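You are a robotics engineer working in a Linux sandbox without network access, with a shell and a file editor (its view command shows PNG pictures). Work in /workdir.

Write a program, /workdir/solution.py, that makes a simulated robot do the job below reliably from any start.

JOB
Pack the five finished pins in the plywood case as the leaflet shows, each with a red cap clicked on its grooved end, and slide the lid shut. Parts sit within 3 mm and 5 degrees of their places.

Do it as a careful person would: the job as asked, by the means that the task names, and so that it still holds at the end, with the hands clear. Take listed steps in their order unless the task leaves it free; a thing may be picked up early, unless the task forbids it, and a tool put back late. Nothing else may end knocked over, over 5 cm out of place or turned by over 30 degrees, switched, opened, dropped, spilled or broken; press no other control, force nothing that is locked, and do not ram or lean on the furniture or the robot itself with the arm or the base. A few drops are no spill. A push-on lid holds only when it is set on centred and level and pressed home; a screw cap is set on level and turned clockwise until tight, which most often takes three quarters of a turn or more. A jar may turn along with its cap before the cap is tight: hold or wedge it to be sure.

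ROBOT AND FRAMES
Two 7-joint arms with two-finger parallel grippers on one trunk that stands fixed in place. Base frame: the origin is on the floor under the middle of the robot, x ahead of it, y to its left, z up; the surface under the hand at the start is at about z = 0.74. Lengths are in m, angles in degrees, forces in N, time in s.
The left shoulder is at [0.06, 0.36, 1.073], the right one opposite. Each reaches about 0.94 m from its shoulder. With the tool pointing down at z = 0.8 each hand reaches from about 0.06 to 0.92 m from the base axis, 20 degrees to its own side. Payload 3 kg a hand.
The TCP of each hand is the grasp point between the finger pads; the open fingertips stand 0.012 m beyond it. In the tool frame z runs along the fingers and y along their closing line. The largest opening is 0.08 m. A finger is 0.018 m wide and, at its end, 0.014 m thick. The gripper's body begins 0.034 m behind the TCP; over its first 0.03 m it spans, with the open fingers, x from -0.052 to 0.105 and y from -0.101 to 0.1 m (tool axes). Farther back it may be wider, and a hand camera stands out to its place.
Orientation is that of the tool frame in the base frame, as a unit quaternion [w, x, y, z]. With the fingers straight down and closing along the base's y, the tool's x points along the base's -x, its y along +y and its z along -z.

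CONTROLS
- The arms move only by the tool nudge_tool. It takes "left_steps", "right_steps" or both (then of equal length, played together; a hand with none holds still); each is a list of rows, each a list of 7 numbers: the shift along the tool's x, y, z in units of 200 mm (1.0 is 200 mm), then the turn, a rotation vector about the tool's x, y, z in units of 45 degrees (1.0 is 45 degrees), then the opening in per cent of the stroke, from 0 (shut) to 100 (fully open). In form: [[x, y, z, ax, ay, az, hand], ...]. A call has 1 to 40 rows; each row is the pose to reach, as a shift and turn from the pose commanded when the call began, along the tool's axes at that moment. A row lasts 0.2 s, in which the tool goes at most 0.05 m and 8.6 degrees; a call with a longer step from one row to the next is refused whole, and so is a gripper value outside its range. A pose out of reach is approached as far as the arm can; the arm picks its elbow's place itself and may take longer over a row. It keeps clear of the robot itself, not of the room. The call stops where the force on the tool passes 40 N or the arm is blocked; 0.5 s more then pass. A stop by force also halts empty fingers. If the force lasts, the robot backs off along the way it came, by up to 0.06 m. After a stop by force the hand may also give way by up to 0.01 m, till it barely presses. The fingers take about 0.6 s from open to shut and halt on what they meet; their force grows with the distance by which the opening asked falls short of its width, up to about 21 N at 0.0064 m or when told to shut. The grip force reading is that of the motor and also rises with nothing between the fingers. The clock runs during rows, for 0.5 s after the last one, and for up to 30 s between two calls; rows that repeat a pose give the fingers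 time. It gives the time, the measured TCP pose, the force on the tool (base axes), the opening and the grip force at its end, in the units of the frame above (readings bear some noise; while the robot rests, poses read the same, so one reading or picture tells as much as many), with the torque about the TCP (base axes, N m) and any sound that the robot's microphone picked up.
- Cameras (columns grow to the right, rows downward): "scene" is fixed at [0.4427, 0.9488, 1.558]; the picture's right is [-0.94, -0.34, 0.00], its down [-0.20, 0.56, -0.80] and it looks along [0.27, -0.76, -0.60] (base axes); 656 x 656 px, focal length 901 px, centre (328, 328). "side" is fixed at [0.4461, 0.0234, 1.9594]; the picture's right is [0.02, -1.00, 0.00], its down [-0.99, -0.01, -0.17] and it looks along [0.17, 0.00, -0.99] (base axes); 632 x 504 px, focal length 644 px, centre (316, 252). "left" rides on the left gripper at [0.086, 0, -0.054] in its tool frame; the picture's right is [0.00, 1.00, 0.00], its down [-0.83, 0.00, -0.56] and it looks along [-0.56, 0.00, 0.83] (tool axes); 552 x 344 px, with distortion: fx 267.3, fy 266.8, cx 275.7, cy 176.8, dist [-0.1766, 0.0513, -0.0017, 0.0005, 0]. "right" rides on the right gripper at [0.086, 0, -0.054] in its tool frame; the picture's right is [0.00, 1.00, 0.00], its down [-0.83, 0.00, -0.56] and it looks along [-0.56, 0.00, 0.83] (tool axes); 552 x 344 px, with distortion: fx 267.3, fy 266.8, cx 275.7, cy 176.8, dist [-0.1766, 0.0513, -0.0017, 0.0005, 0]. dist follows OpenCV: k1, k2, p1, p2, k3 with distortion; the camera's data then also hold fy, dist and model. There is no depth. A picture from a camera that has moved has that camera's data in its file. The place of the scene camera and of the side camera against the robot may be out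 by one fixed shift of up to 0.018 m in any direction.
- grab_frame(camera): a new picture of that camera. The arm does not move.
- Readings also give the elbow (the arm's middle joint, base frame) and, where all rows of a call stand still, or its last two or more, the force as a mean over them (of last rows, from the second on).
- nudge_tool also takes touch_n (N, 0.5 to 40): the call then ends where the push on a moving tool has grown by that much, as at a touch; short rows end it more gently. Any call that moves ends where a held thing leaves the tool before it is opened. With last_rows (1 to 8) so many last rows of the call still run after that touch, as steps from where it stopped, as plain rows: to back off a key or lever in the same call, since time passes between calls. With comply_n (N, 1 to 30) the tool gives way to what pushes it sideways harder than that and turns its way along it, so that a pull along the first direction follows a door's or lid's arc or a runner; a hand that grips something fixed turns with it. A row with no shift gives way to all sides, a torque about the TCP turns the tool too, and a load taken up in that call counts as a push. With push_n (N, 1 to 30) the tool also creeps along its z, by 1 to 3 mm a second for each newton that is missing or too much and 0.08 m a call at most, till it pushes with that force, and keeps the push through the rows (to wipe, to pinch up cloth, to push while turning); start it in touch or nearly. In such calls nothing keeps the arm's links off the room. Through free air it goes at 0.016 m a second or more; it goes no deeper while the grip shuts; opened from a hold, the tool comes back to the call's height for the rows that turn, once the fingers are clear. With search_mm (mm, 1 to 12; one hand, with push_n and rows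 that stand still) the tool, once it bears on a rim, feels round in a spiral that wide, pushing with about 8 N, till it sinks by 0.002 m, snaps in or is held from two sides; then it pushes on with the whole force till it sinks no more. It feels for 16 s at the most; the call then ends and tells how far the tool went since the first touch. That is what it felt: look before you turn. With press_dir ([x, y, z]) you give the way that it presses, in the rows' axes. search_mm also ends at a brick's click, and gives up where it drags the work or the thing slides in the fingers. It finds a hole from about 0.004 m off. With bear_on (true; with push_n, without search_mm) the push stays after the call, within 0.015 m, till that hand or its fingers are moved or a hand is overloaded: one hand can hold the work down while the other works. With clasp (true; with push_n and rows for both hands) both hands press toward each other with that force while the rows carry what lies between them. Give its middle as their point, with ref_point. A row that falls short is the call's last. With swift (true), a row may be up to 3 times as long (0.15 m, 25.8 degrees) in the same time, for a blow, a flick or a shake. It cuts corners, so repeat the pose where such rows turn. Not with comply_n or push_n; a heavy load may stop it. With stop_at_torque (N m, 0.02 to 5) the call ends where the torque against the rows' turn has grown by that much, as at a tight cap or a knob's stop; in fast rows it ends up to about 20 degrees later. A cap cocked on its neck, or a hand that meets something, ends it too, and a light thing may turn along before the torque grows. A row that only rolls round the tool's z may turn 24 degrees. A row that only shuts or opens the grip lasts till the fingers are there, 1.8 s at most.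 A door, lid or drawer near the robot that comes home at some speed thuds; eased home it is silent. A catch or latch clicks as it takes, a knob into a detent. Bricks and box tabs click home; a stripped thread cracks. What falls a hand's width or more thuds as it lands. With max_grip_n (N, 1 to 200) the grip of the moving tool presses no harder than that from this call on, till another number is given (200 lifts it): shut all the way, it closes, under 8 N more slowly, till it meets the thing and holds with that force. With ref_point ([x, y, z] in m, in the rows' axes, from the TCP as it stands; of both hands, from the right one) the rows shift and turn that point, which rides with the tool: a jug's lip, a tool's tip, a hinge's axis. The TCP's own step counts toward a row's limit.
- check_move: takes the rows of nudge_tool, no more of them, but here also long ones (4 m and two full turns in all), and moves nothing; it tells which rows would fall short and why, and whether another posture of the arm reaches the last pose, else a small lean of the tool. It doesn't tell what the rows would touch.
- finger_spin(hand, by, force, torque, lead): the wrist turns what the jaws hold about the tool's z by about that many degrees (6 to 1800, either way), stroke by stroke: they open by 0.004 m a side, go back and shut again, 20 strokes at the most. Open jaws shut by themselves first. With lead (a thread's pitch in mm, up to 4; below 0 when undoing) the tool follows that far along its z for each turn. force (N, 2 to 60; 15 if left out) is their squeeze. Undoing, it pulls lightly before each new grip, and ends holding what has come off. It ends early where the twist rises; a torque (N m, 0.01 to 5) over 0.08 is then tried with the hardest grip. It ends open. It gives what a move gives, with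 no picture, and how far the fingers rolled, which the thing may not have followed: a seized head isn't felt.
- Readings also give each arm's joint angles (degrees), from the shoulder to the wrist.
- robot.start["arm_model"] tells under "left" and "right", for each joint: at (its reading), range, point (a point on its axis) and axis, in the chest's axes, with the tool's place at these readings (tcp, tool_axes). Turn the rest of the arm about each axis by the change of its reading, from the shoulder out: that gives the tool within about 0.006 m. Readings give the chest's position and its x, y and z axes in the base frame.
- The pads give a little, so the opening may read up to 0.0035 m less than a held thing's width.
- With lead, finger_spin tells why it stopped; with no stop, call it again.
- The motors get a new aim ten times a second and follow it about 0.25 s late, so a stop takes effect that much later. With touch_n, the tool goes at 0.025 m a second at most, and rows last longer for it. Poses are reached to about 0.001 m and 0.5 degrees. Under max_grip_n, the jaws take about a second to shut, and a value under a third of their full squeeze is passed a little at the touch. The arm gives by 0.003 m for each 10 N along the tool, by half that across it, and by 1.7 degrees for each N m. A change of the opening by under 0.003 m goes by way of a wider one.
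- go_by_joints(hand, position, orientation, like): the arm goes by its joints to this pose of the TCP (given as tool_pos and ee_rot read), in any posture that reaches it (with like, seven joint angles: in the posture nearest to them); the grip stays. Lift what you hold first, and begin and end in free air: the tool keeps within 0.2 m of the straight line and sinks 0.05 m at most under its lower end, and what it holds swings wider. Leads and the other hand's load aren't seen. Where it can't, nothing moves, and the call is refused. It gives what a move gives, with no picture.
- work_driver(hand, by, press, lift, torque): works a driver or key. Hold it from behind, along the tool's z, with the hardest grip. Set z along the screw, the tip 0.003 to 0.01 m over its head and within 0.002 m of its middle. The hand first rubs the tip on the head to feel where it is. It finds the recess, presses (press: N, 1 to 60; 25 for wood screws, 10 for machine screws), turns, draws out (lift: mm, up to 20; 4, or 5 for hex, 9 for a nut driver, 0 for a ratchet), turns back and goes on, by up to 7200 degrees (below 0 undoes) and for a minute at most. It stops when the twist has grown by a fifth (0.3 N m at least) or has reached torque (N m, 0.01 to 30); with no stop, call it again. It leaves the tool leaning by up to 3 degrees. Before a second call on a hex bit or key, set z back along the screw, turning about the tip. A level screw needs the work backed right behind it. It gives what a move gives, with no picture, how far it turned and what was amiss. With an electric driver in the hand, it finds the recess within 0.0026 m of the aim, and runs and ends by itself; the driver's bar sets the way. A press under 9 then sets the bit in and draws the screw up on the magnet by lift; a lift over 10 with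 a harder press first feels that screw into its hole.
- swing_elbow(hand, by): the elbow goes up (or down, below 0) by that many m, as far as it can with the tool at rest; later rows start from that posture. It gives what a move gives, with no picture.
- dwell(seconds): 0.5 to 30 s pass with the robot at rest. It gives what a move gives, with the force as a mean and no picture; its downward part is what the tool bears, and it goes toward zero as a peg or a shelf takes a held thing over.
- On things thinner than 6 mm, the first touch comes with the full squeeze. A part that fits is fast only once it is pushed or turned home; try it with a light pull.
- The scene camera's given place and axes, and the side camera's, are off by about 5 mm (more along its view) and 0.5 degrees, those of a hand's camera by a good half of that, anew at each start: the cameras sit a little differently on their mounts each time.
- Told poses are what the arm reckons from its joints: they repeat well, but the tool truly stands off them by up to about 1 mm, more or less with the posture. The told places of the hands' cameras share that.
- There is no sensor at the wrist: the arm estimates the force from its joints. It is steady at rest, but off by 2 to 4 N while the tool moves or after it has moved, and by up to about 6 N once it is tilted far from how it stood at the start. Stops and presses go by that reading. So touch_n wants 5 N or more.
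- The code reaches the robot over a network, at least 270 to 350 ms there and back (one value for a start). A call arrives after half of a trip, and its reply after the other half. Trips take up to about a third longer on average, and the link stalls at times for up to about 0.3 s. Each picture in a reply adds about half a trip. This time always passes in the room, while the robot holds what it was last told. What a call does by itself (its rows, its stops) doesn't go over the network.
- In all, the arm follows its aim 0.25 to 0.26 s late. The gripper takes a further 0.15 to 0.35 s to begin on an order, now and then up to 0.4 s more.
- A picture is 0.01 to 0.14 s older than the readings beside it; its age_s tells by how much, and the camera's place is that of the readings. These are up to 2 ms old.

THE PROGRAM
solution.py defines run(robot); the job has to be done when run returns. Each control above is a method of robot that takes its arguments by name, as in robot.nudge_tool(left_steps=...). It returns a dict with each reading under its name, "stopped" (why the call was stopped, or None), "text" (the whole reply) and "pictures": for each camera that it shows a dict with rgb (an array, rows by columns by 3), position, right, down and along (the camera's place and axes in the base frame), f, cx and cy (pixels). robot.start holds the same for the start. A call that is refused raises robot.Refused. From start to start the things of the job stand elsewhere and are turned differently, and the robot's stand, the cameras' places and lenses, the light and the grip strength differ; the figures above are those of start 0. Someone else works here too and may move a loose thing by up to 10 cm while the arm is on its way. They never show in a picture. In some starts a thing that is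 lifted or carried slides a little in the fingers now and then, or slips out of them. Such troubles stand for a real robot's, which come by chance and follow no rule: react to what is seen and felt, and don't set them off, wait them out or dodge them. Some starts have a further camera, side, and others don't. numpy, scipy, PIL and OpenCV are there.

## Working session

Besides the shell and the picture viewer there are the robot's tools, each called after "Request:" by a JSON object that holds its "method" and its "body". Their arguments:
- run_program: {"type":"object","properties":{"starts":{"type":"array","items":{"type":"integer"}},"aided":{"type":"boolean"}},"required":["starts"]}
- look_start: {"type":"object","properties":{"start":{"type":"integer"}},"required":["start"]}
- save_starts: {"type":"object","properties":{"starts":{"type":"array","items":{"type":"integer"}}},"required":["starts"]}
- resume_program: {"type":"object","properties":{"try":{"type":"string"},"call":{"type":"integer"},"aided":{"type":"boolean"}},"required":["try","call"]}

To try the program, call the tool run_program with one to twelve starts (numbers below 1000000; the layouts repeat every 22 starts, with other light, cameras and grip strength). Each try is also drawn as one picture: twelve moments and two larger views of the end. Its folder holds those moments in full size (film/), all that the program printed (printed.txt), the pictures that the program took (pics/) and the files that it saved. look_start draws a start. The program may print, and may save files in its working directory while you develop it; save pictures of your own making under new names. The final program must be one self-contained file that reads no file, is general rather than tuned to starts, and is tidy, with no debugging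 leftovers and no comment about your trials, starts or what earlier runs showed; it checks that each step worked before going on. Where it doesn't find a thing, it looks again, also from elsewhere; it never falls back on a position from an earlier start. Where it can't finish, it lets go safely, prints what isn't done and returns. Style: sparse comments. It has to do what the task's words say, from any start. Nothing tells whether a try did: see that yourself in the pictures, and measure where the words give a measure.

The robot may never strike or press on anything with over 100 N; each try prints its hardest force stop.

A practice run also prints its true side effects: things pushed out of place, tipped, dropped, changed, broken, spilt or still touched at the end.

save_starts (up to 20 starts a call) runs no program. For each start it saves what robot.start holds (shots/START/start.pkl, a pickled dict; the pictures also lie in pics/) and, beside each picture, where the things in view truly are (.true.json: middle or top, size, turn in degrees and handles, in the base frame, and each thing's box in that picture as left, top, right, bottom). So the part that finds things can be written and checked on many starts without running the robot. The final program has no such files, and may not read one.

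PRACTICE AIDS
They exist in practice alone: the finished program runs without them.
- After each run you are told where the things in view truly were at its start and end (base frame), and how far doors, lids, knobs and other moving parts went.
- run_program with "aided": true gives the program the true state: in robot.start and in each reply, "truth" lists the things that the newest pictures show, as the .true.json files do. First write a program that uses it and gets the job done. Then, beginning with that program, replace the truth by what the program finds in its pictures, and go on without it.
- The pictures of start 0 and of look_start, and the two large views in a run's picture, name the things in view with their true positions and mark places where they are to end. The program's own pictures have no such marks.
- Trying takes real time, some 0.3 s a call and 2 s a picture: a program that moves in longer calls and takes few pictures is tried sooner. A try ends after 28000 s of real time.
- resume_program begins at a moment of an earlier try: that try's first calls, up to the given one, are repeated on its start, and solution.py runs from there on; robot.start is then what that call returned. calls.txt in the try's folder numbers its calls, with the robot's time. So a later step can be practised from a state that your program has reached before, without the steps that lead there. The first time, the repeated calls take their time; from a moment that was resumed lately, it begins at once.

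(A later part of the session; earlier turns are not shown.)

```bash
cd /workdir && cat src/h_job.py
```

```text
# ---------------------------------------------------------------- moving about and looking

# Hand poses for looking: x, y toward the arm's own side, height, yaw toward that side.
CASE_VIEWS = [(660, 20, 290, 0), (740, 110, 230, 75), (790, 150, 230, 145)]
TABLE_VIEWS = [(800, 330, 260, 90), (545, 240, 280, 0), (660, 20, 290, 0), (760, 260, 290, 10), (600, 330, 260, 90),
               (700, 400, 300, 50), (700, 200, 260, 150)]
TABLE_PATCHES = [(x, y, TABLE + 30) for y in (100, -100, 300, -300, 480, -480) for x in (620, 840)]
SIDE_POSTURE, LAYING_POSTURE = (-35, 55, 40, 105, 135, 50, -25), (22, 60, 13, 70, -15, 51, -142)
REST_POSTURE, SWING_LEVEL = (0, -10, 0, 135, 0, 55, 0), TABLE + 290


class Scout:
    def __init__(self, robot):
        self.left, self.right, self.bench = Arm(robot, 'left'), Arm(robot, 'right'), Bench()
        self.sides = {self.left: ('block', 'black comb', 'cap', 'capped pin'), self.right: ('case', 'lid', 'beech comb')}
        self.leads = {kind: [] for kind in KIT}

    def other(self, arm):
        return self.left if arm is self.right else self.right

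    def arm_for(self, kind):
        return self.left if kind in self.sides[self.left] else self.right

    def park(self, arm):
        if apart(arm.tool, arm.rest) > 10 and not arm.wound_up():
            arm.travel(arm.rest, TABLE + 280)
        if arm.wound_up():
            arm.rise(SWING_LEVEL)
            arm.swing(arm.rest, REST_POSTURE, 1 + (apart(arm.tool, arm.rest) > 50))

    def upright(self, arm):
        if arm.tool[2, 2] > -0.5:
            arm.rise(SWING_LEVEL)
            arm.swing(at((690, 100, SWING_LEVEL), pitched(0, 0)), LAYING_POSTURE)

    def go(self, arm, goal, level=None):
        self.park(self.other(arm))
        if arm.wound_up():
            self.park(arm)
        arm.travel(goal, level or self.bench.level(arm.tool, goal))

    def look_from(self, arm, tool, level=None):
        if not arm.load:
            arm.jaws = 80.0
        self.go(arm, tool, level)
        return arm.look()

    def view(self, arm, x, y, height, yaw):
        return self.look_from(arm, on_table(x, arm.sign * y, -arm.sign * yaw) @ shift(z=height) @ DOWN, TABLE + 225)

    def calibrate(self, arm):
        shots = [self.view(arm, *view) for view in CASE_VIEWS]
        for shot in shots:
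            for seen in find(shot, arm.table, 'case', (760, 0), 300)[:1]:
                mount, case, scatter = calibrate(shots, seen.pose)
                if case.score > 0.65 and scatter < 0.6:
                    arm.mount = mount
                    self.bench.loose = [thing for thing in self.bench.loose if thing.kind != 'case'] + [case]
                    return
        raise Setback('the case is not plain to see')

    def survey(self, arm, kinds):
        for view in TABLE_VIEWS:
            if any(map(self.bench.missing, kinds)):
                self.bench.collect(self.view(arm, *view), arm.table, kinds)

    def doubt(self, thing):
        """Note that a part has to be looked for anew; the case and the block are looked for at once."""
        bench, kind = self.bench, thing.kind
        thing = thing if kind in STRAYS else bench.one(kind)
        bench.loose = [other for other in bench.loose if other is not thing]
        if kind in STRAYS:
            self.leads[kind] = [(*thing.middle()[:2, 3], TABLE + 30)] + self.leads[kind][:1]
            return
        try:
            self.survey(self.arm_for(kind), [kind])
            self.survey(self.other(self.arm_for(kind)), [kind])
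        finally:
            bench.loose += [thing] * bench.missing(kind)

    def review(self, shots, parts=()):
        """Whether those packed parts, and the packed pins in plain view, sit in their places."""
        bench, before = self.bench, len(self.bench.packed)
        for part in list(bench.packed):
            there = Thing(part.kind, bench.one('case').pose @ part.pose)
            axis = apply(there.pose, [(6, 0, z) for z in range(5, 150, 10)])
            plain = part.kind == 'capped pin' and any(shot.sees(axis, bench.around(part)).mean() > 0.7 for shot in shots)
            if (plain or part in parts) and not bench.sits(shots, part):
                bench.packed.remove(part)
                self.doubt(there)
        return len(bench.packed) == before

    def look_round(self, place, height):
        """Three pictures of a place from different sides, from no lower than the height."""
        arm, shots = self.left if place[1] > -30 else self.right, []
        for yaw in (0, 75, 150):
            tools = [on_table(min(place[0], 850), place[1], -arm.sign * yaw) @ shift(-0.22 * h, 0, h) @ DOWN
                     for h in range(height, 331, 15)]
            tool = next(tool for tool in map(arm.within_reach, tools) if clearance(tool, 80, self.bench.cloud()) > 40)
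            shots.append(self.look_from(arm, tool, max(tool[2, 3], self.bench.level(arm.tool, tool))))
        for thing in self.bench.loose:
            if np.hypot(*thing.pose[:2, 3] - place[:2]) < 250:
                with suppress(Setback):
                    self.bench.confirm(arm, thing, 6, max(shots, key=lambda shot: shot.sees(thing.cloud()).mean()))
        return shots, arm.table

    def hunt(self, kind):
        """Look for a missing part where it was last, then all over the table: from afar first, then closely."""
        bench = self.bench
        for place in self.leads[kind] + TABLE_PATCHES:
            seen = find_stray(*self.look_round(place, 260), kind, place, bench.around())
            if seen or place in self.leads[kind]:
                place = (*seen.middle()[:2, 3], place[2]) if seen else place
                shots, table = self.look_round(place, 135)
                if not bench.claim(shots, kind):
                    seen = find_stray(shots, table, kind, place, bench.around())
                    if not seen:
                        continue
                    bench.loose.append(seen)
                return self.review(shots)
        raise Impasse(f'a {kind} is nowhere to be seen')

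    def account(self):
        """Find whatever is not accounted for."""
        for arm, kinds in self.sides.items():
            if arm.mount is ORIGIN:
                self.calibrate(arm)
                self.survey(arm, kinds)
        if self.bench.missing('block'):
            self.survey(self.right, ['block'])
            self.survey(self.left, ['block'])
        if self.bench.missing('block'):
            raise Impasse('the block with the pins is nowhere to be seen')
        for kind in STRAYS:
            while self.bench.missing(kind) > 0:
                self.hunt(kind)


# ---------------------------------------------------------------- taking and putting down

class Handler(Scout):
    def __init__(self, robot):
        super().__init__(robot)
        self.tools, self.home, self.shunned = work_tools(self.left, self.right), None, []

    def choose_grasp(self, things):
        arm = self.arm_for(things[0].kind)
        grasps = [best_grasp(hand, thing, self.bench.cloud(thing), self.shunned)
                  for thing in things for hand in ([arm] if thing.stands() and thing.pose[1, 3] * arm.sign > 0 else self.sides)]
        return max(filter(None, grasps), key=lambda grasp: grasp.merit + 12 * (grasp.arm is arm), default=None)

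    def grasp(self, arm, thing):
        """Look at a thing from just above it and close the fingers on it."""
        for _ in range(4):
            grasp = best_grasp(arm, thing, self.bench.cloud(thing), self.shunned)
            if not grasp:
                raise Setback(f'the {thing.kind} cannot be grasped where it is')
            before, arm.jaws = thing.pose, grasp.hold.opening
            self.go(arm, thing.pose @ grasp.hold.tool @ shift(z=-50))
            self.bench.confirm(arm, thing, 6)
            if apart(before, thing.pose) < 4:
                break
        else:
            raise Setback(f'the {thing.kind} does not stay where it is', thing)
        tool = thing.pose @ grasp.hold.tool
        try:
            arm.move(tool @ shift(z=-28))
            if not arm.move(tool, step=5, touch=10):
                raise Setback(f'the fingers met something by the {thing.kind}')
            arm.close_on(copy(grasp.hold.load))
        except Setback as setback:
            self.shunned.append(tool)
            raise Setback(str(setback), thing) from None
        if not arm.load.handy:
            self.shunned.append(tool)

    def take(self, arm, thing):
        self.grasp(arm, thing)
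        self.bench.loose.remove(thing)
        self.lift(arm)

    def lift(self, arm):
        if arm.load.kind == 'lid':
            case = self.bench.one('case').pose
            x, y, z = (inv(case) @ arm.held().pose)[:3, 3]
            if -163 < x < 15 and abs(y) < 8 and abs(z - LEDGE) < 4:
                arm.move(case @ shift(x=-166 - x) @ inv(case) @ arm.tool, step=5, touch=20)
        arm.move(arm.within_reach(raised(arm.tool, 40)), step=20)

    def check_load(self, arm, shot):
        """Measure how the load sits between the fingers."""
        seen, slips = fit_held(shot, arm.load.kind, arm.load.grip)
        if seen.score < SLIPS[seen.kind].least:
            raise Setback(f'the {seen.kind} is not plain to see in the fingers')
        arm.load.grip = inv(arm.tool) @ seen.pose
        if np.any(slips > (13, 4.5, 8)):
            raise Setback(f'the {seen.kind} has shifted in the fingers')

    def put_down(self, arm, case_goal=None):
        tool = free_spot(self.bench, arm, self.bench.one('case').pose if case_goal is None else case_goal)
        self.go(arm, raised(tool, 20))
        arm.move(raised(tool, -0.5), step=4, touch=8)
        part = Thing(arm.load.kind, squared(arm.load.kind, tool @ arm.load.grip, 12))
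        arm.let_go(10)
        self.bench.loose.append(part)
        if part.kind == 'cap' and not part.stands():
            self.doubt(part)

    def hand_over(self, giver):
        """Pass a comb that is held from its side or from below to the other hand."""
        taker, kind = self.other(giver), giver.load.kind
        giving, taking, load = meeting(giver, taker)
        self.go(giver, giving, giving[2, 3] + 40)
        taker.jaws = load.width + 24
        taker.travel(taking @ shift(z=-55), TABLE + 280)
        seen = fit([taker.look()], kind, giver.held().pose, (2, 4, 2, 3, 1, 3), (3, 8, 3, 0, 0, 0), SHAPES[kind].middle)
        if seen.score > SEARCHES[kind].least:
            taking = seen.pose @ inv(giver.held().pose) @ taking
        taker.move(taking @ shift(z=-28))
        if not taker.move(taking, step=5, touch=10):
            raise Setback(f'the fingers met something by the {kind}')
        taker.close_on(load)
        giver.let_go(24, 60)
        self.park(giver)
        return taker

    def rake(self, bar):
        """Draw a bar that is out of reach nearer with the tips of the open fingers. False if there is no way."""
        arm, bench = self.left if bar.middle()[1, 3] > 0 else self.right, self.bench
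        plan = rake_plan(arm, bar, bench)
        if plan:
            self.look_from(arm, shift(-45, 0, 65) @ hook(bar, *plan[:3]))
            bench.confirm(arm, bar, 6)
            plan = rake_plan(arm, bar, bench)
        if not plan:
            return False
        along, skew, pitch, move = plan
        start = hook(bar, along, skew, pitch, HOOK_GAP)
        arm.move(shift(-20, 0, 50) @ start, raised(start, 22))
        if not arm.move(start, step=5, touch=8):
            raise Setback(f'the fingers met something behind the {bar.kind}', bar)
        if skew:
            arm.move(hook(bar, along, skew, pitch, -SKEW_PULL), step=4, touch=20)
        else:
            way = [hook(dragged(bar, slid(ORIGIN, move, t)), along, 0, pitch + t * (30 - pitch)) for t in (0, 0.3, 0.6, 1)]
            arm.move(*way, step=5, touch=20)
        bar.pose = dragged(bar, move).pose
        arm.move(shift(2, 0, 3) @ arm.tool, raised(arm.tool, 50), shift(-45, 0, 70) @ arm.tool, step=20)
        bench.confirm(arm, bar, 8)
        return True

    def drag(self, thing):
        """Slide a thing out into the open with the shut fingers bearing on it. False if there is no way."""
        plan = drag_plan(self.sides, thing, self.bench)
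        if not plan:
            return False
        arm, start, slide = plan
        arm.jaws = 0.0
        self.go(arm, raised(start, 25))
        self.doubt(thing)
        if not arm.move(raised(start, -6), step=3, touch=6):
            arm.move(shift(*slide) @ arm.tool, step=6, push_n=8, press_dir=(-arm.tool[2, :3]).tolist())
            self.doubt(Thing(thing.kind, shift(*slide) @ thing.pose))
        arm.move(arm.within_reach(raised(arm.tool, 40)), step=20)
        return True

    def make_room(self, thing):
        """Slide the case away from a thing that it hems in. False if there is no way."""
        goal = place_apart(self.right, thing, self.bench)
        if goal is None:
            return False
        self.slide_case(goal)
        self.doubt(thing)
        return True

    def tackle(self, things):
        """Take one of the things, or get nearer to that. False if there is no way."""
        grasp, nearest = self.choose_grasp(things), min(things, key=lambda thing: thing.middle()[0, 3])
        if (not grasp or grasp.hold.cost > AWKWARD) and self.rake(nearest):
            return True
        if not grasp:
            return self.drag(nearest) or self.make_room(nearest)
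        self.take(grasp.arm, grasp.thing)
        return True

    def fetch(self, kind):
        """Get a part into a hand as it has to be held for packing; returns that arm. What has fallen comes first."""
        for _ in range(10):
            self.account()
            things = self.bench.all(kind)
            groups = [[thing for thing in things if thing.stands() == stands] for stands in (False, True)]
            if not any(map(self.tackle, filter(None, groups))):
                raise Setback(f'no {kind} can be grasped where it is', *things[:1])
            for arm in [arm for arm in self.sides if arm.load]:
                while arm.load.pass_on:
                    arm = self.hand_over(arm)
                if arm.load.handy:
                    return arm
                self.put_down(arm)
        raise Setback(f'no {kind} can be grasped as it has to be')

    def slide_case(self, goal):
        arm, case = self.right, self.bench.one('case')
        before = case.pose
        self.grasp(arm, case)
        if apart(before, case.pose) < 10 or not in_the_way([t for t in self.bench.loose if t is not case], case.pose, goal):
            self.home = case.pose if self.home is None else self.home
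            arm.move(raised(arm.holding(goal), 0.5), step=12)
            case.pose = goal
        arm.let_go(20)
        arm.move(case.pose @ across(arm, -30, 0, 130))
        self.bench.confirm(arm, case, 12)

    def bring_case(self):
        """Get the case to where both arms reach all of it."""
        case = self.bench.one('case')
        for _ in range(10):
            if workable(self.bench, self.tools, case.pose, 8):
                return case
            goal, blockers = work_place(self.bench, self.tools)
            if not blockers:
                self.slide_case(goal)
            elif any(self.tackle([thing]) for thing in blockers):
                self.empty_hands(goal)
                self.account()
            else:
                raise Setback(f"the {blockers[0].kind} cannot be taken out of the case's way", blockers[0])
        raise Setback('the case does not stay within reach')

    def hover(self, arm, thing, over):
        """Hold the load over a thing and measure both; over() gives the tool's pose."""
        for _ in range(3):
            before = thing.pose
            if thing.kind == 'case' and not workable(self.bench, self.tools, before, 10):
                raise Setback('the case is out of reach')
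            self.go(arm, over())
            shot = arm.look()
            self.check_load(arm, shot)
            self.bench.confirm(arm, thing, 4, shot)
            if apart(before, thing.pose) < 6:
                return shot
        raise Setback(f'the {thing.kind} does not stay where it is', thing)

    def draw_back(self):
        """Bring the hands clear. They keep a part that they hold."""
        for arm in sorted(self.sides, key=lambda arm: bool(arm.load)):
            if arm.tool[2, 3] < TABLE + 220:
                if arm.load and arm.load.kind != 'case':
                    self.lift(arm)
                else:
                    arm.let_go(10 if arm.jaws == 0 else 0, 30)
                arm.rise(TABLE + 225)
            self.upright(arm)
            if arm.at_a_limit():
                arm.swing(arm.rest, REST_POSTURE, 1)

    def empty_hands(self, case_goal=None):
        for arm in self.sides:
            if arm.load:
                self.put_down(arm, case_goal)
```

```bash
cd /workdir && cat src/i_job.py src/f_bench.py
```

```text
# ---------------------------------------------------------------- the leaflet's steps

COMB_TILT = 7.8


class Job(Handler):
    def check_packed(self, arm, part):
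        shot, bench = arm.look(), self.bench
        if part not in bench.packed:
            bench.packed.append(part)
        with suppress(Setback):
            bench.confirm(arm, bench.one('case'), 6, shot)
        if not self.review([shot], [part]):
            raise Setback(f'not all is in its place after the {part.kind} was let go', bench.one('case'))

    def lower_comb(self, arm, case, part):
        """Lower a comb into its slot; returns how far the place where it is held stays over its seat."""
        slot, _, seat = part.pose[:3, 3]

        def by_end(nudge, height, tilt=COMB_TILT, aside=0.0):
            reach = INNER_Y + nudge - 16 * np.sin(np.radians(tilt))
            end = shift(slot + aside, arm.sign * reach, height) @ turn(x=-arm.sign * tilt)
            return arm.holding(case.pose @ end @ shift(y=-arm.sign * 84.5))

        def proud():
            return apply(arm.tool, (0, 0, 6))[2] - apply(inv(arm.load.grip), (0, 0, 6))[2] - TABLE - seat

        # One end goes in first and keeps nudging its wall, so that the other clears rim and ledge.
        # A beech comb is then turned level; a black one levels itself, turning between the pads.
        arm.move(by_end(-2.5, RIM + 6), step=15)
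        if part.kind == 'beech comb':
            levelling = [by_end(2 + t, 42 - t, COMB_TILT * (1 - t)) for t in np.linspace(0, 1, 4)]
            way = [by_end(-2.5, 42), by_end(-1.5, 42), *levelling, by_end(2.4, 40, 0), by_end(2.4, seat - 3, 0)]
            arm.move(*way, step=3, touch=16)
            return proud()
        sunk = seat - 2.5 - (84.5 + arm.load.grip[0, 3]) * np.sin(np.radians(COMB_TILT))
        arm.move(by_end(-2.5, RIM - 4), step=4, touch=16)
        # The nudge turns the case a little, which takes the other end of the slot aside.
        drift = 0.5 if slot > 0 else -1.8
        way = (-2, 47, 0), (2, 43.5, 0), (4.5, 30, drift), (5.5, sunk, drift)
        arm.move(*[by_end(nudge, height, aside=aside) for nudge, height, aside in way], step=3, touch=16)
        for nudge, aside in ((6, -2.5), (7, 2.5), (7.5, 0)):
            if 4 < proud() < 19:
                down = by_end(nudge, sunk, aside=drift + aside)
                arm.move(raised(down, arm.tool[2, 3] - down[2, 3] + 2))
                arm.move(down, step=3, touch=16)
        return proud()

    def pack_comb(self, part):
        case, arm, slot = self.bring_case(), self.fetch(part.kind), part.pose[0, 3]
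        self.hover(arm, case, lambda: arm.holding(case.pose @ shift(slot, 0, RIM + 25)))
        # A comb that bears on the tops of the ribs slips in between them once it is free.
        if self.lower_comb(arm, case, part) > 16:
            raise Setback(f'the {part.kind} does not go down in its slot')
        arm.let_go(8, 60)
        arm.move(raised(arm.tool, 40), case.pose @ shift(slot - 20, 0, 135) @ DOWN)
        self.check_packed(arm, part)

    def cap_pin(self):
        arm, bench = self.fetch('cap'), self.bench
        block = bench.one('block')

        def over(pin, height):
            facing = turn(z=heading(block.pose) - 15 - arm.yaw_and_lean(arm.holding(ORIGIN))[0])
            return arm.holding(at(apply(pin, (0, 0, PIN_LENGTH + height)), facing))

        shot = self.hover(arm, block, lambda: over(bench.hole(bench.drawn), 24))
        pin = fit([shot], 'pin', bench.hole(bench.drawn), (1, 1, 0, 1.5, 1.5, 0), (0, 0, 0, 2, 2, 0), others=[block, arm.held()])
        if pin.score < 0.55:
            raise Setback('the next pin is not plain to see', block)
        arm.move(over(pin.pose, 5), step=10)
        arm.settle(over(pin.pose, 5))
        arm.move(over(pin.pose, -18), step=5, touch=12)
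        if 'snap' not in arm.heard:
            raise Setback('the cap did not click')
        bench.capped = True
        arm.let_go(10)

    def side_pose(self, pin):
        obstacles = np.concatenate([t.cloud() for t in self.bench.around() if apart(t.pose, pin) > 3 or t.kind == 'block'])
        tools = [at(pin[:3, 3], turn(z=azimuth + 180)) @ inv(PIN_GRIP) for azimuth in (-50, -60, -40, -70, -30)]
        return max(tools, key=lambda tool: min(4, *[clearance(tool @ shift(z=-back), 36, obstacles) for back in (0, 45)]))

    def draw_pin(self):
        """Take the capped pin out of the block from the side and turn it level."""
        arm, bench = self.left, self.bench
        block, hole = bench.one('block'), bench.hole(bench.drawn)
        ready = self.side_pose(hole) @ shift(z=-45)
        self.park(self.right)
        arm.jaws = 36.0
        arm.rise(SWING_LEVEL)
        arm.swing(raised(ready, SWING_LEVEL - ready[2, 3]), SIDE_POSTURE)
        arm.move(ready)
        pin = fit([arm.look()], 'capped pin', hole, (3, 3, 0.5, 1.5, 1.5, 0), (3, 3, 0, 0, 0, 0), others=[block])
        if pin.score < 0.6:
            raise Setback('the capped pin is not where it was', block)
        tool = shift(*apply(pin.pose, (0, 0, 82)) - apply(hole, (0, 0, 82))) @ ready @ shift(z=45)
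        arm.move(tool @ shift(z=-25))
        if not arm.move(tool, step=5, touch=10):
            raise Setback('the fingers met something by the pin', block)
        arm.close_on(Load('capped pin', PIN_GRIP, 12.0))
        bench.drawn, bench.capped = bench.drawn + 1, False
        arm.move(raised(arm.tool, 35), step=10)
        self.upright(arm)
        return arm

    def pack_pin(self, part):
        bench, case = self.bench, self.bench.one('case')
        # A pin that has fallen out of the fingers' reach waits until the block is empty, unless it is in the case.
        loose = [pin for pin in bench.all(part.kind)
                 if not bench.pins() or covers(case.pose, case.shape.size, pin.cloud(), 0) or self.choose_grasp([pin])]
        if not loose and not bench.capped:
            self.cap_pin()
        case = self.bring_case()
        arm, release = self.fetch(part.kind) if loose else self.draw_pin(), pin_release(part.pose[1, 3])
        self.hover(arm, case, lambda: arm.holding(case.pose @ raised(release, 65)))
        tool = arm.holding(case.pose @ release)
        arm.move(raised(tool, 38), step=15)
        arm.settle(raised(tool, 38), 0.5)
        if not arm.move(tool, step=5, touch=8) and arm.tool[2, 3] > tool[2, 3] + 2.5:
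            raise Setback('the hand met something on the way into the case')
        arm.let_go(3.7, 65)
        self.check_packed(arm, part)

    def shut_lid(self, part):
        case, arm = self.bring_case(), self.fetch(part.kind)

        def by_nose(x, height, dip=0.0):
            return arm.holding(case.pose @ shift(x, 0, LEDGE + height) @ turn(y=dip) @ shift(x=-83.5))

        self.hover(arm, case, lambda: by_nose(150, 60))
        arm.move(by_nose(-83, 40), by_nose(-83, 10, 2))
        self.check_load(arm, arm.look())
        arm.move(by_nose(-83, -1, 2), step=4)
        arm.move(by_nose(-68, -0.5, 2), by_nose(-35, 0, 1.4), step=5, touch=20)
        # Pushed with the fingers loose, the lid cannot bind in its grooves. Once it is shut, the case gives way.
        arm.jaws = arm.load.width + 5
        arm.move(by_nose(-35, -1, 0.5))
        arm.move(by_nose(INNER_X + 8, 0), step=5, touch=20)
        case.pose = case.pose @ shift(x=5)
        self.leave_lid(arm, case)

    def leave_lid(self, arm, case):
        arm.let_go(14, 50)
        arm.move(arm.within_reach(case.pose @ across(arm, -10, -70, 230)))
        self.check_packed(arm, LID)

    def push_home(self):
        """Push the case back toward where it stood, by the handle of its shut lid."""
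        arm, case = self.right, self.bench.one('case')
        hold, others = next(holds(arm, 'lid')), [thing for thing in self.bench.loose if thing is not case]
        handle, home, self.home = LID.pose @ hold.tool, self.home, None
        for place in (slid(case.pose, home, share) for share in np.linspace(1, 0.1, 19)):
            if arm.stretch(place @ handle) < EASY_STRETCH and not in_the_way(others, case.pose, place, 2):
                break
        else:
            return
        if (inv(case.pose) @ place)[0, 3] < 5:
            return
        arm.jaws = hold.opening
        self.go(arm, raised(case.pose @ handle, 28))
        if not arm.move(case.pose @ handle, step=5, touch=10):
            raise Setback("the fingers met something by the lid's handle")
        arm.set_jaws(0)
        arm.move(place @ handle, step=8)
        case.pose = place
        self.leave_lid(arm, case)

    def pack_next(self):
        part = self.bench.todo()[0]
        {'capped pin': self.pack_pin, 'lid': self.shut_lid}.get(part.kind, self.pack_comb)(part)

    def work(self):
        """Pack part after part; after a setback draw back, empty the hands and see where things are."""
        setbacks, doubted, unsettled = Counter(), [], False
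        while self.bench.todo() or self.home is not None:
            try:
                if unsettled:
                    self.draw_back()
                    while doubted:
                        self.doubt(doubted.pop())
                    self.empty_hands()
                self.account()
                unsettled = False
                if self.bench.todo():
                    self.pack_next()
                elif self.home is not None:
                    self.push_home()
            except Setback as setback:
                print(f'Setback: {setback}.')
                unsettled = True
                doubted += filter(None, [setback.doubted])
                setbacks[len(self.bench.packed)] += 1
                if max(setbacks.values()) > 8 or sum(setbacks.values()) > 24:
                    raise Impasse('there were too many setbacks') from None

    def finish(self):
        for step in (self.draw_back, self.empty_hands, self.draw_back):
            with suppress(Setback):
                step()


def run(robot):
    job = Job(robot)
    try:
        job.work()
    except Impasse as reason:
        left = ', '.join(f'{count} x {kind}' for kind, count in Counter(part.kind for part in job.bench.todo()).items())
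        print(f'Not done, as {reason}.', f'Still to go in: {left}.' if left else 'The case is shut, but not back in its place.')
    job.finish()
# ---------------------------------------------------------------- what is where

def pin_seat(y):
    return shift(-75.5, y, PIN_LEVEL) @ turn(y=90) @ turn(z=180)


KIT = {'case': 1, 'block': 1, 'lid': 1, 'beech comb': 2, 'black comb': 2, 'cap': 5, 'capped pin': 5}
HOLES, NOTCHES = HOLE_PITCH * np.arange(2, -3, -1), PITCH * np.array([2, -2, 1, -1, 0])
SEATS = {'beech comb': FLOOR, 'black comb': 27.0}
# The parts in the leaflet's order, with their poses in the case's frame.
LID = Thing('lid', shift(INNER_X - 83.5, 0, LEDGE))
SEATING = [*[Thing('beech comb', shift(x, 0, SEATS['beech comb'])) for x in (SLOT_X, -SLOT_X)],
           *[Thing('capped pin', pin_seat(y)) for y in NOTCHES],
           *[Thing('black comb', shift(x, 0, SEATS['black comb'])) for x in (SLOT_X, -SLOT_X)], LID]
# How a packed part is fitted, and how far it may seem off its seat: along and about its own axes.
Check = namedtuple('Check', 'give spans limits least')
COMB_CHECK = Check((0.3, 0.7, 6, 4, 0.5, 0.2), (0, 0, 8, 6, 0, 0), (3, 3, 2.2, 2.2, 5, 5), 0.55)
CHECKS = {'beech comb': COMB_CHECK, 'black comb': COMB_CHECK,
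          'capped pin': Check((1, 2, 4, 1, 1, 0), (0, 0, 5, 0, 0, 0), (2.5, 2.5, 4.5, 3, 3, 9), 0.55),
          'lid': Check((6, 1, 1, 0.5, 0.5, 0.5), (8, 0, 0, 0, 0, 0), (2.5, 3, 3, 3, 3, 3), 0.65)}


class Bench:
    """The loose things, the pins left in the block and the parts packed in the case."""

    def __init__(self):
        self.loose, self.packed, self.drawn, self.capped = [], [], 0, False

    def all(self, kind):
        return [thing for thing in self.loose if thing.kind == kind]

    def one(self, kind):
        return self.all(kind)[0]

    def todo(self):
        return [part for part in SEATING if part not in self.packed]

    def hole(self, number):
        return self.one('block').pose @ shift(0, HOLES[number], PIN_FOOT)

    def pins(self):
        return [Thing('capped pin' if self.capped and k == self.drawn else 'pin', self.hole(k))
                for k in range(self.drawn, len(HOLES)) if self.all('block')]

    def around(self, thing=None):
        contents = [Thing(part.kind, case.pose @ part.pose) for case in self.all('case') for part in self.packed if part is not thing]
        return [other for other in self.loose if other is not thing] + self.pins() + contents

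    def cloud(self, thing=None):
        return np.concatenate([np.zeros((0, 3))] + [other.cloud() for other in self.around(thing)])

    def level(self, start, end):
        """A height at which a hand clears everything between two poses."""
        points = self.cloud()
        way = np.linspace(start[:2, 3], end[:2, 3], 12)
        near = np.linalg.norm(points[:, None, :2] - way, axis=2).min(1) < 150
        return points[near, 2].max(initial=TABLE) + 60

    def missing(self, kind):
        """How many of a kind are not accounted for, with both hands empty."""
        in_use = {'cap': self.drawn + self.capped, 'capped pin': len(HOLES) - self.drawn}.get(kind, 0)
        return KIT[kind] - in_use - sum(thing.kind == kind for thing in self.loose + self.packed)

    def collect(self, shot, table, kinds):
        for kind in filter(self.missing, kinds):
            self.loose += find(shot, table, kind, (740, shot.pose[1, 3] / 2), 380, self.around())[:self.missing(kind)]

    def confirm(self, arm, thing, slack=4.0, shot=None):
        """Correct a thing's place by a picture; a Setback if it is not there or thereabouts."""
        shot, least = shot or arm.look(), SEARCHES[thing.kind].least
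        held = [arm.held()] if arm.load else []
        seen = [refit(shot, thing, slack, self.around(thing) + held)]
        if seen[0].score < least + 0.2 and thing.stands():
            seen += find(shot, arm.table, thing.kind, thing.pose[:2, 3], 120, [t for t in self.loose if t is not thing])[:1]
        best = max(seen, key=lambda found: found.score)
        if best.score < least:
            raise Setback(f'the {thing.kind} is not where it was', thing)
        fallen_cap = thing.kind == 'cap' and not thing.stands()
        thing.pose = right_way_round([shot], best.pose, self.around(thing)) if fallen_cap else best.pose

    def offset(self, shots, part):
        """How far a part is seen off its seat in the case; far off if it is not seen there."""
        check, seat, middle = CHECKS[part.kind], self.one('case').pose @ part.pose, part.shape.middle
        seen = fit(shots, part.kind, seat, check.give, check.spans, middle, self.around(part))
        return untwist(inv(seat @ middle) @ seen.pose @ middle) if seen.score > check.least else np.full(6, np.inf)

    def sits(self, shots, part):
        if part.kind == 'lid':
            # Under the lid only its rim tells where the case is.
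            case = self.one('case')
            rim = refit(shots[0], Thing('rim', case.pose), 6, [])
            if rim.score < 0.85:
                return False
            case.pose = rim.pose
        return bool(np.all(np.abs(self.offset(shots, part)) < CHECKS[part.kind].limits))

    def claim(self, shots, kind):
        """Enter a missing part that is seen in its seat, back in its hole or on its pin. False if there is none."""
        for part in self.todo()[:1]:
            if part.kind == kind and self.sits(shots, part):
                self.packed.append(part)
                return True
        if kind == 'capped pin' and not self.capped:
            pin = fit(shots, kind, self.hole(self.drawn - 1), (1, 1, 1, 1.5, 1.5, 0), (0, 0, 0, 2, 2, 0), others=self.around())
            if pin.score > 0.7:
                self.drawn, self.capped = self.drawn - 1, True
                return True
        if kind == 'cap' and self.pins() and not self.capped:
            home = self.hole(self.drawn) @ shift(z=CAPPED_LENGTH - 18)
            cap = fit(shots, kind, home @ shift(z=7), (2, 2, 6, 3, 3, 0), (2, 2, 8, 0, 0, 0), others=self.loose)
            if cap.score > SEARCHES[kind].least:
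                self.capped = bool(cap.pose[2, 3] < home[2, 3] + 1.5)
                self.loose += [] if self.capped else [Thing(kind, squared(kind, cap.pose))]
                return True
        return False
```

```bash
cd /workdir && cat src/g_plans.py; ./py tools/snap.py 049_start266
```

```text
# ---------------------------------------------------------------- plans

Hold = namedtuple('Hold', 'cost tool opening load')
Grasp = namedtuple('Grasp', 'merit arm thing hold')
HOOK_DEPTH, HOOK_GAP, SKEW_PULL = 6.5, 2.5, 32.0
PIN_GRIP = shift(z=7) @ turn(y=90) @ shift(z=-82)
BY_END, AWKWARD = 1.5 * PITCH, 40.0


def across(arm, x, y, z):
    """The tool pointing down, closing along x, with its camera on the arm's own side."""
    return shift(x, y, z) @ turn(z=-90 * arm.sign) @ DOWN


def comb_load(arm, kind, offset=PITCH / 2, side=0):
    shape = SHAPES[kind]
    width, height = shape.size[[2, 0] if side % 180 else [0, 2]]
    grip = inv(shape.middle @ turn(y=side) @ across(arm, 0, offset * arm.sign, height / 2 + 2))
    return Load(kind, grip, width, not side and offset != BY_END, bool(side) and offset == BY_END)


def leaned(load, lean):
    """The load with the hand leaning along it, about the lower edge of the fingertips."""
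    edge, slight = shift(9.5 * np.sign(lean), 0, 12), abs(lean) < 15
    return Load(load.kind, edge @ turn(y=lean) @ inv(edge) @ load.grip, load.width, load.handy and slight, load.pass_on and slight)


def holds(arm, kind):
    """Ways to hold a thing, with the open tool's pose in its frame."""
    if kind == 'cap':
        for yaw, side, opening in product(range(-180, 180, 15), (0, 12, -12, *range(30, 331, 15)), (38, 27)):
            tool = shift(z=9) @ turn(z=yaw) @ turn(y=side) @ DOWN @ shift(z=-8)
            cost = abs(yaw + 15) / 60 + abs(side) / 3 if side < 15 else 15 + side / 5
            yield Hold(cost + 2 * (opening < 30), tool, opening, Load(kind, inv(tool), 17.0, side < 15 and arm.sign > 0))
    elif kind == 'capped pin':
        for flip, slide, lean in product((0, 180), (0, 7, 14, -14, 28, -28, 42), (0, 12, -12, -30, -42)):
            load = leaned(Load(kind, turn(z=flip) @ shift(x=slide) @ PIN_GRIP, 12.0, not flip and 0 <= slide <= 14), lean)
            for roll, opening in product((0, 9, -9, 18, -18, 30, -30), (34, 24, 19)):
                cost = 10 * (not load.handy) + abs(slide - 5) / 5 + abs(lean) / 5 + abs(roll) / 6 + (34 - opening) / 5
                yield Hold(cost, turn(z=roll) @ inv(load.grip), opening, load)
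    elif kind in SEATS:
        for side, offset, lean in product((0, 90, -90, 180), (PITCH / 2, BY_END, -PITCH / 2), (0, -30, -42)):
            load = leaned(comb_load(arm, kind, offset, side), lean)
            cost = AWKWARD - lean / 5 if lean else 15 + 15 * (offset != BY_END) if side else 5 * (offset < 0) + 16 * (offset == BY_END)
            for flip, roll, wider in product((0, 180), (0, 4, -4, 8, -8), (20, 9)):
                tool = turn(z=flip) @ inv(load.grip) @ moved(ORIGIN, (0, 0, 0, roll, 0, 0), shift(z=8))
                yield Hold(cost + abs(roll) / 3 + 2 * (wider < 10), tool, load.width + wider, load)
    else:
        x, z, opening, width = {'case': (-83.6, 48, 32, 8.75), 'lid': (HANDLE_X, 20, 40, 16.0)}[kind]
        yield Hold(0, across(arm, x, 0, z), opening, Load(kind, inv(across(arm, x, 0, z)), width))


@lru_cache(None)
def ranked_holds(arm, kind):
    return sorted(holds(arm, kind), key=lambda hold: hold.cost)


def best_grasp(arm, thing, obstacles, shunned=()):
    """The roomiest grasp in reach, or None. Tool poses that have failed are shunned."""
    best = None
    for hold in ranked_holds(arm, thing.kind):
        if best and 10 - hold.cost <= best.merit:
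            break
        tool = thing.pose @ hold.tool
        if abs(tool[2, 1]) > 0.5 or not arm.reaches(tool) or over_table(tool, hold.opening) < 0.5:
            continue
        room = min(clearance(tool @ shift(z=-back), hold.opening, obstacles) for back in (0, 20))
        merit = min(room, 10) - hold.cost - 6 * sum(np.all(gaps(tool, pose) < 8) for pose in shunned)
        if room > 1 and (not best or merit > best.merit):
            best = Grasp(merit, arm, thing, hold)
    return best


def pin_release(y):
    """Where a pin is let go. By the walls the hand leans inward, and the pin rolls down the notch."""
    outer = np.sign(y) * (abs(y) > 1.5 * PITCH)
    return shift(0, -3.5 * outer, 2 + 2 * abs(outer)) @ pin_seat(y) @ turn(z=18 * outer)


def work_tools(left, right):
    """The poses, in the case's frame, that ask most of each arm."""
    return ([(left, pin_release(y) @ inv(PIN_GRIP)) for y in NOTCHES[:4]]
            + [(arm, shift(SLOT_X, 0, SEATS[kind]) @ inv(comb_load(arm, kind).grip))
               for arm, kind in ((left, 'black comb'), (right, 'beech comb'))])


def workable(bench, tools, pose, slack=0.0):
    if abs(heading(pose)) > 25 + slack or any(arm.stretch(pose @ tool) > EASY_STRETCH - 4 + slack for arm, tool in tools):
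        return False
    pins = np.concatenate([np.zeros((0, 3))] + [pin.cloud() for pin in bench.pins()])
    return all(clearance(pose @ tool, 16, pins) >= 14 - slack for _, tool in tools)


def in_the_way(things, start, end, margin=6):
    """The things that hinder the case's slide or would be boxed in by it."""
    size, way = SHAPES['case'].size, [slid(start, end, part) for part in (0.2, 0.4, 0.6, 0.8)]
    return [thing for thing in things if any(covers(pose, size, thing.cloud(), margin) for pose in way)
            or covers(end, size, thing.cloud(), 42 if thing.kind == 'cap' else margin + 4)]


def work_place(bench, tools):
    """Where both arms reach all of the case, and the things that have to make way."""
    case, best = bench.one('case'), (1e4, None, None)
    others = [thing for thing in bench.loose if thing is not case]
    places = [on_table(*place) for place in product(range(630, 731, 10), range(-120, 61, 10), range(-24, 25, 6))]
    efforts = [np.abs(untwist(inv(pose) @ case.pose)) @ [0.25, 0.5, 0, 0, 0, 1.5] for pose in places]
    for effort, pose in sorted(zip(efforts, places), key=lambda pair: pair[0]):
        if effort < best[0] and workable(bench, tools, pose):
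            blockers = in_the_way(others, case.pose, pose)
            cost = effort + sum({'block': 1e4, 'lid': 200}.get(thing.kind, 60) for thing in blockers)
            best = min(best, (cost, pose, blockers), key=lambda plan: plan[0])
    if best[1] is None:
        raise Setback('there is no room for the case within reach')
    return best[1:]


def place_apart(arm, thing, bench):
    """A place for the case that leaves more room round a thing beside it; or None."""
    case, hold = bench.one('case'), next(holds(arm, 'case'))
    others = [other for other in bench.loose if other not in (case, thing)]

    def room(pose):
        return min(100.0, (np.abs(apply(inv(pose), thing.cloud())) - case.shape.size / 2)[:, :2].max(1).min())

    def serves(pose):
        return (room(pose) > room(case.pose) + 25 and room(slid(case.pose, pose, 0.2)) > room(case.pose)
                and 625 < pose[0, 3] < 800 and arm.reaches(pose @ hold.tool) and not in_the_way(others, case.pose, pose))

    if covers(case.pose, case.shape.size, thing.middle()[:3, 3], 0):
        return None
    places = [shift(x, y) @ case.pose for x, y in product(range(-100, 101, 10), repeat=2)]
    return max(filter(serves, places), key=lambda pose: room(pose) - apart(pose, case.pose) / 4, default=None)


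def attitudes(load):
    """Orientations of the tool for putting a load down, with their costs: level, and right side up if it can."""
    for azimuth, pitch in product(range(-180, 180, 15), (0, 12, -12, 30, 42, 54)):
        tool = pitched(azimuth, pitch)
        pose = tool @ load.grip
        if load.kind == 'cap':
            cost = 20 * np.degrees(np.arccos(pose[2, 2].clip(-1, 1))) + (0 if pitch < 15 else abs(azimuth - 30))
        elif load.kind == 'capped pin':
            cost = 900 * abs(pose[2, 2]) + 90 * abs(pose[1, 2])
        else:
            cost = 900 * abs(pose[2, 1]) + (abs(heading(pose)) if load.kind == 'lid' else 60 * abs(pose[0, 1]))
        yield cost + abs(pitch), tool


def free_spot(bench, arm, case_goal):
    """The tool's pose that leaves its load out of the case's way, where it can be taken again."""
    load, obstacles = arm.load, np.r_[bench.cloud(), Thing('case', case_goal).cloud()]
    taken = cKDTree(obstacles[:, :2])
    spots = grid(range(560, 831, 15), range(-60 if load.kind == 'cap' else -480, 481, 15)).reshape(-1, 2)
    plans = [(cost + np.linalg.norm(spot - arm.tool[:2, 3]) + 12 * max(0.0, 45 - room), spot, tool)
             for cost, tool in sorted(attitudes(load), key=lambda pair: pair[0])[:24]
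             for spot, room in zip(spots, taken.query(spots)[0]) if room > 22]
    for margin, (_, spot, tool) in product((30, 15), sorted(plans, key=lambda plan: plan[0])):
        part = Thing(load.kind, tool @ load.grip)
        tool = shift(*spot - part.middle()[:2, 3], TABLE - part.lowest()) @ tool
        tool = raised(tool, max(0.0, 1 - over_table(tool, load.width + 10)))
        part.pose = tool @ load.grip
        if (part.cloud()[:, 0].min() > 545 and taken.query(part.cloud()[:, :2])[0].min() > margin
                and (tool[2, 2] < -0.7 or spot[0] < 610) and arm.reaches(tool, EASY_STRETCH)
                and not in_the_way([part], bench.one('case').pose, case_goal) and clearance(tool, 38, obstacles) > 5):
            return tool
    raise Setback(f'there is no room for the {load.kind}')


def meeting(giver, taker):
    """The two tools' poses and the taker's load for passing a comb on, a quarter turn nearer to a hold from the top."""
    kind, plans = giver.load.kind, []
    for yaw, side, flip in product((0, 180), (0, 90, -90), (0, 180)):
        giving = turn(x=-45 * giver.sign) @ turn(z=yaw) @ DOWN
        giving = shift(*np.array([580, 0, TABLE + 190]) - (giving @ giver.load.grip)[:3, 3]) @ giving
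        load = comb_load(taker, kind, BY_END, side)
        taking = giving @ giver.load.grip @ turn(z=flip) @ inv(load.grip)
        if taking[2, 2] < -0.5 and taking[1, 2] * giver.sign > 0.5 and apart(giving, taking) > BY_END:
            plans.append((abs(side), giving, taking, load))
    return min(plans, key=lambda plan: plan[0])[1:]


def footing(bar):
    """The frame on the table under a comb or a lying pin, with y along it."""
    along = bar.pose[:, 2 if bar.kind == 'capped pin' else 1]
    return on_table(*bar.middle()[:2, 3], bearing(along) % 180 - 90)


def hook(bar, along, skew, pitch, gap=0.0):
    """Open fingers swung forward, their tips behind a bar's top edge; with a skew, only the farther one."""
    back, _, top = apply(inv(footing(bar)), bar.cloud()).max(0) if bar.kind in SEATS else (5, 0, 11)
    edge = footing(bar) @ shift(back + gap, along, top)
    return edge @ pitched(skew, pitch) @ shift(9, -40 * np.sign(skew), HOOK_DEPTH / np.cos(np.radians(pitch)) - 12)


def best_hook(arm, bar, obstacles):
    """The easiest hook, or None. At a pitch over 42 degrees the wrist would come down on things."""
    spots = (-12, 12, -48, 48) if bar.kind == 'beech comb' else (0, -12, 12, -28, 28, -48, 48)
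    ways = [*product((0, -16, 16, -28, 28), [0], (30, 36, 42)), *product(spots, (-20, 20, -28, 28, -36, 36), (36, 42))]
    plans = []
    for along, skew, pitch in ways:
        tool = hook(bar, along, skew, pitch, HOOK_GAP)
        if arm.stretch(tool) <= FULL_STRETCH and arm.inward(tool) < 27 and clearance(tool, 80, obstacles) > 0.5:
            strain = max(0.0, arm.stretch(tool) - EASY_STRETCH) ** 2 / 8 + max(0.0, arm.inward(tool) - 10)
            plans.append((strain + abs(along) * (0.7 if skew else 0.15) + abs(skew) / 3 + pitch / 10, along, skew, pitch))
    return min(plans)[1:] if plans else None


def dragged(bar, move):
    """A bar after a move that is given in its footing."""
    return Thing(bar.kind, footing(bar) @ move @ inv(footing(bar)) @ bar.pose)


def rake_goal(arm, bar, along, obstacles):
    """The move that brings a bar to a near place on the robot's side where it can be grasped; or None."""
    foot, best = footing(bar), (-np.inf, None)
    for x, y, yaw in product(range(10, 161, 5), (0, -20, 20), (0, -8, 8, -16, 16)):
        cost = x / 15 + abs(y) / 20 + abs(yaw) / 10
        if max(abs(y), abs(yaw)) > x / 3 or 10 - cost < best[0]:
            continue
        move = inv(foot) @ shift(-x, y) @ foot @ turn(z=yaw)
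        there = dragged(bar, move)
        if covers(foot @ move, (12, 169), obstacles, 4) or clearance(hook(there, along, 0, 30), 80, obstacles) <= 3:
            continue
        grasp = best_grasp(arm, Thing(bar.kind, shift(x=4) @ there.pose), obstacles)
        if grasp and grasp.merit - cost > best[0] and best_grasp(arm, there, obstacles):
            best = (grasp.merit - cost, move)
    return best[1]


def rake_plan(arm, bar, bench):
    """The hook for a bar on the table and the move that the bar will make; or None."""
    hooked = bar.kind not in ('cap', 'lid') and bar.lowest() < TABLE + 3 and best_hook(arm, bar, bench.cloud())
    if not hooked:
        return None
    along, skew, _ = hooked
    share = SKEW_PULL / (1 + (along / 45) ** 2)
    move = shift(x=-share) @ turn(z=np.degrees(share * along / 45 ** 2)) if skew else rake_goal(arm, bar, along, bench.cloud(bar))
    return None if move is None else (*hooked, move)


def presses(thing):
    """Poses of the shut fingers that bear on top of a thing, the most upright first."""
    along, cloud = thing.pose[:3, 2 if thing.kind == 'capped pin' else 1], thing.cloud()
    for pitch, offset in product((0, 15, 30, 42), [0] if thing.kind == 'cap' else (16, -16, 48, -48)):
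        point = thing.middle()[:3, 3] + offset * along
        distances = np.linalg.norm(cloud[:, :2] - point[:2], axis=1)
        point[2] = cloud[distances < distances.min() + 6, 2].max()
        for azimuth in range(0, 360, 15):
            yield at(point, pitched(azimuth, pitch)) @ shift(x=9 * (pitch > 0), z=-12)


def free_run(thing, way, others):
    """How far a thing can slide that way before it meets another or nears the table's edge."""
    steps, sky = np.arange(0, 241, 5), np.array([0, 0, 1e5])
    points = thing.cloud() + [0, 0, 3] + steps[:, None, None] * way
    points = points.reshape(-1, 3)
    under = np.any([other.shape.hides(apply(inv(other.pose), points), sky @ other.pose[:3, :3]) for other in others], axis=0)
    hindered = (under | ~over_the_table(points, -30)).reshape(len(steps), -1).sum(1)
    return steps[np.argmax(np.r_[hindered[1:] > np.minimum.accumulate(hindered)[:-1], True])]


def drag_plan(arms, thing, bench):
    """The arm, its pose on the thing and the shortest slide after which the thing can be grasped; or None."""
    obstacles, others, slides = bench.cloud(thing), bench.around(thing), []
    starts = [(arm, tool) for tool in presses(thing) for arm in arms
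              if arm.reaches(tool, FULL_STRETCH - 4) and clearance(tool, 0, obstacles) > 1.5]
    rolls = thing.shape.turned and abs(thing.pose[2, 2]) < 0.9
    for angle in bearing(thing.pose[:, 2]) + np.array([0, 180, 15, -15, 165, 195]) if rolls else range(0, 360, 15):
        way = turn(z=angle)[:3, 0]
        slides += [(length, way) for length in range(15, free_run(thing, way, others) - 4, 15)]
    for length, way in sorted(slides, key=lambda slide: slide[0]) if starts else ():
        places = [Thing(thing.kind, shift(*(length - back) * way) @ thing.pose) for back in (0, 8)]
        if any(all(best_grasp(arm, place, obstacles) for place in places) for arm in arms):
            for arm, tool in starts:
                stations = [shift(*part * length * way) @ tool for part in np.linspace(1, 0, length // 15, endpoint=False)]
                if all(arm.reaches(pose, FULL_STRETCH - 4) and clearance(pose, 0, obstacles) > 1.5 for pose in stations):
                    return arm, tool, length * way
    return None


[(20, 0), (44, 1), (67, 2), (99, 3), (130, 4), (165, 5), (200, 6), (234, 7), (245, 7), (257, 7), (265, 7), (273, 7), (284, 7), (301, 8), (304, 8), (316, 8), (319, 8), (331, 8), (334, 8), (346, 8), (349, 8), (361, 8), (364, 8), (376, 8), (379, 8), (391, 8), (394, 8), (406, 8), (409, 8), (421, 8)]
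```

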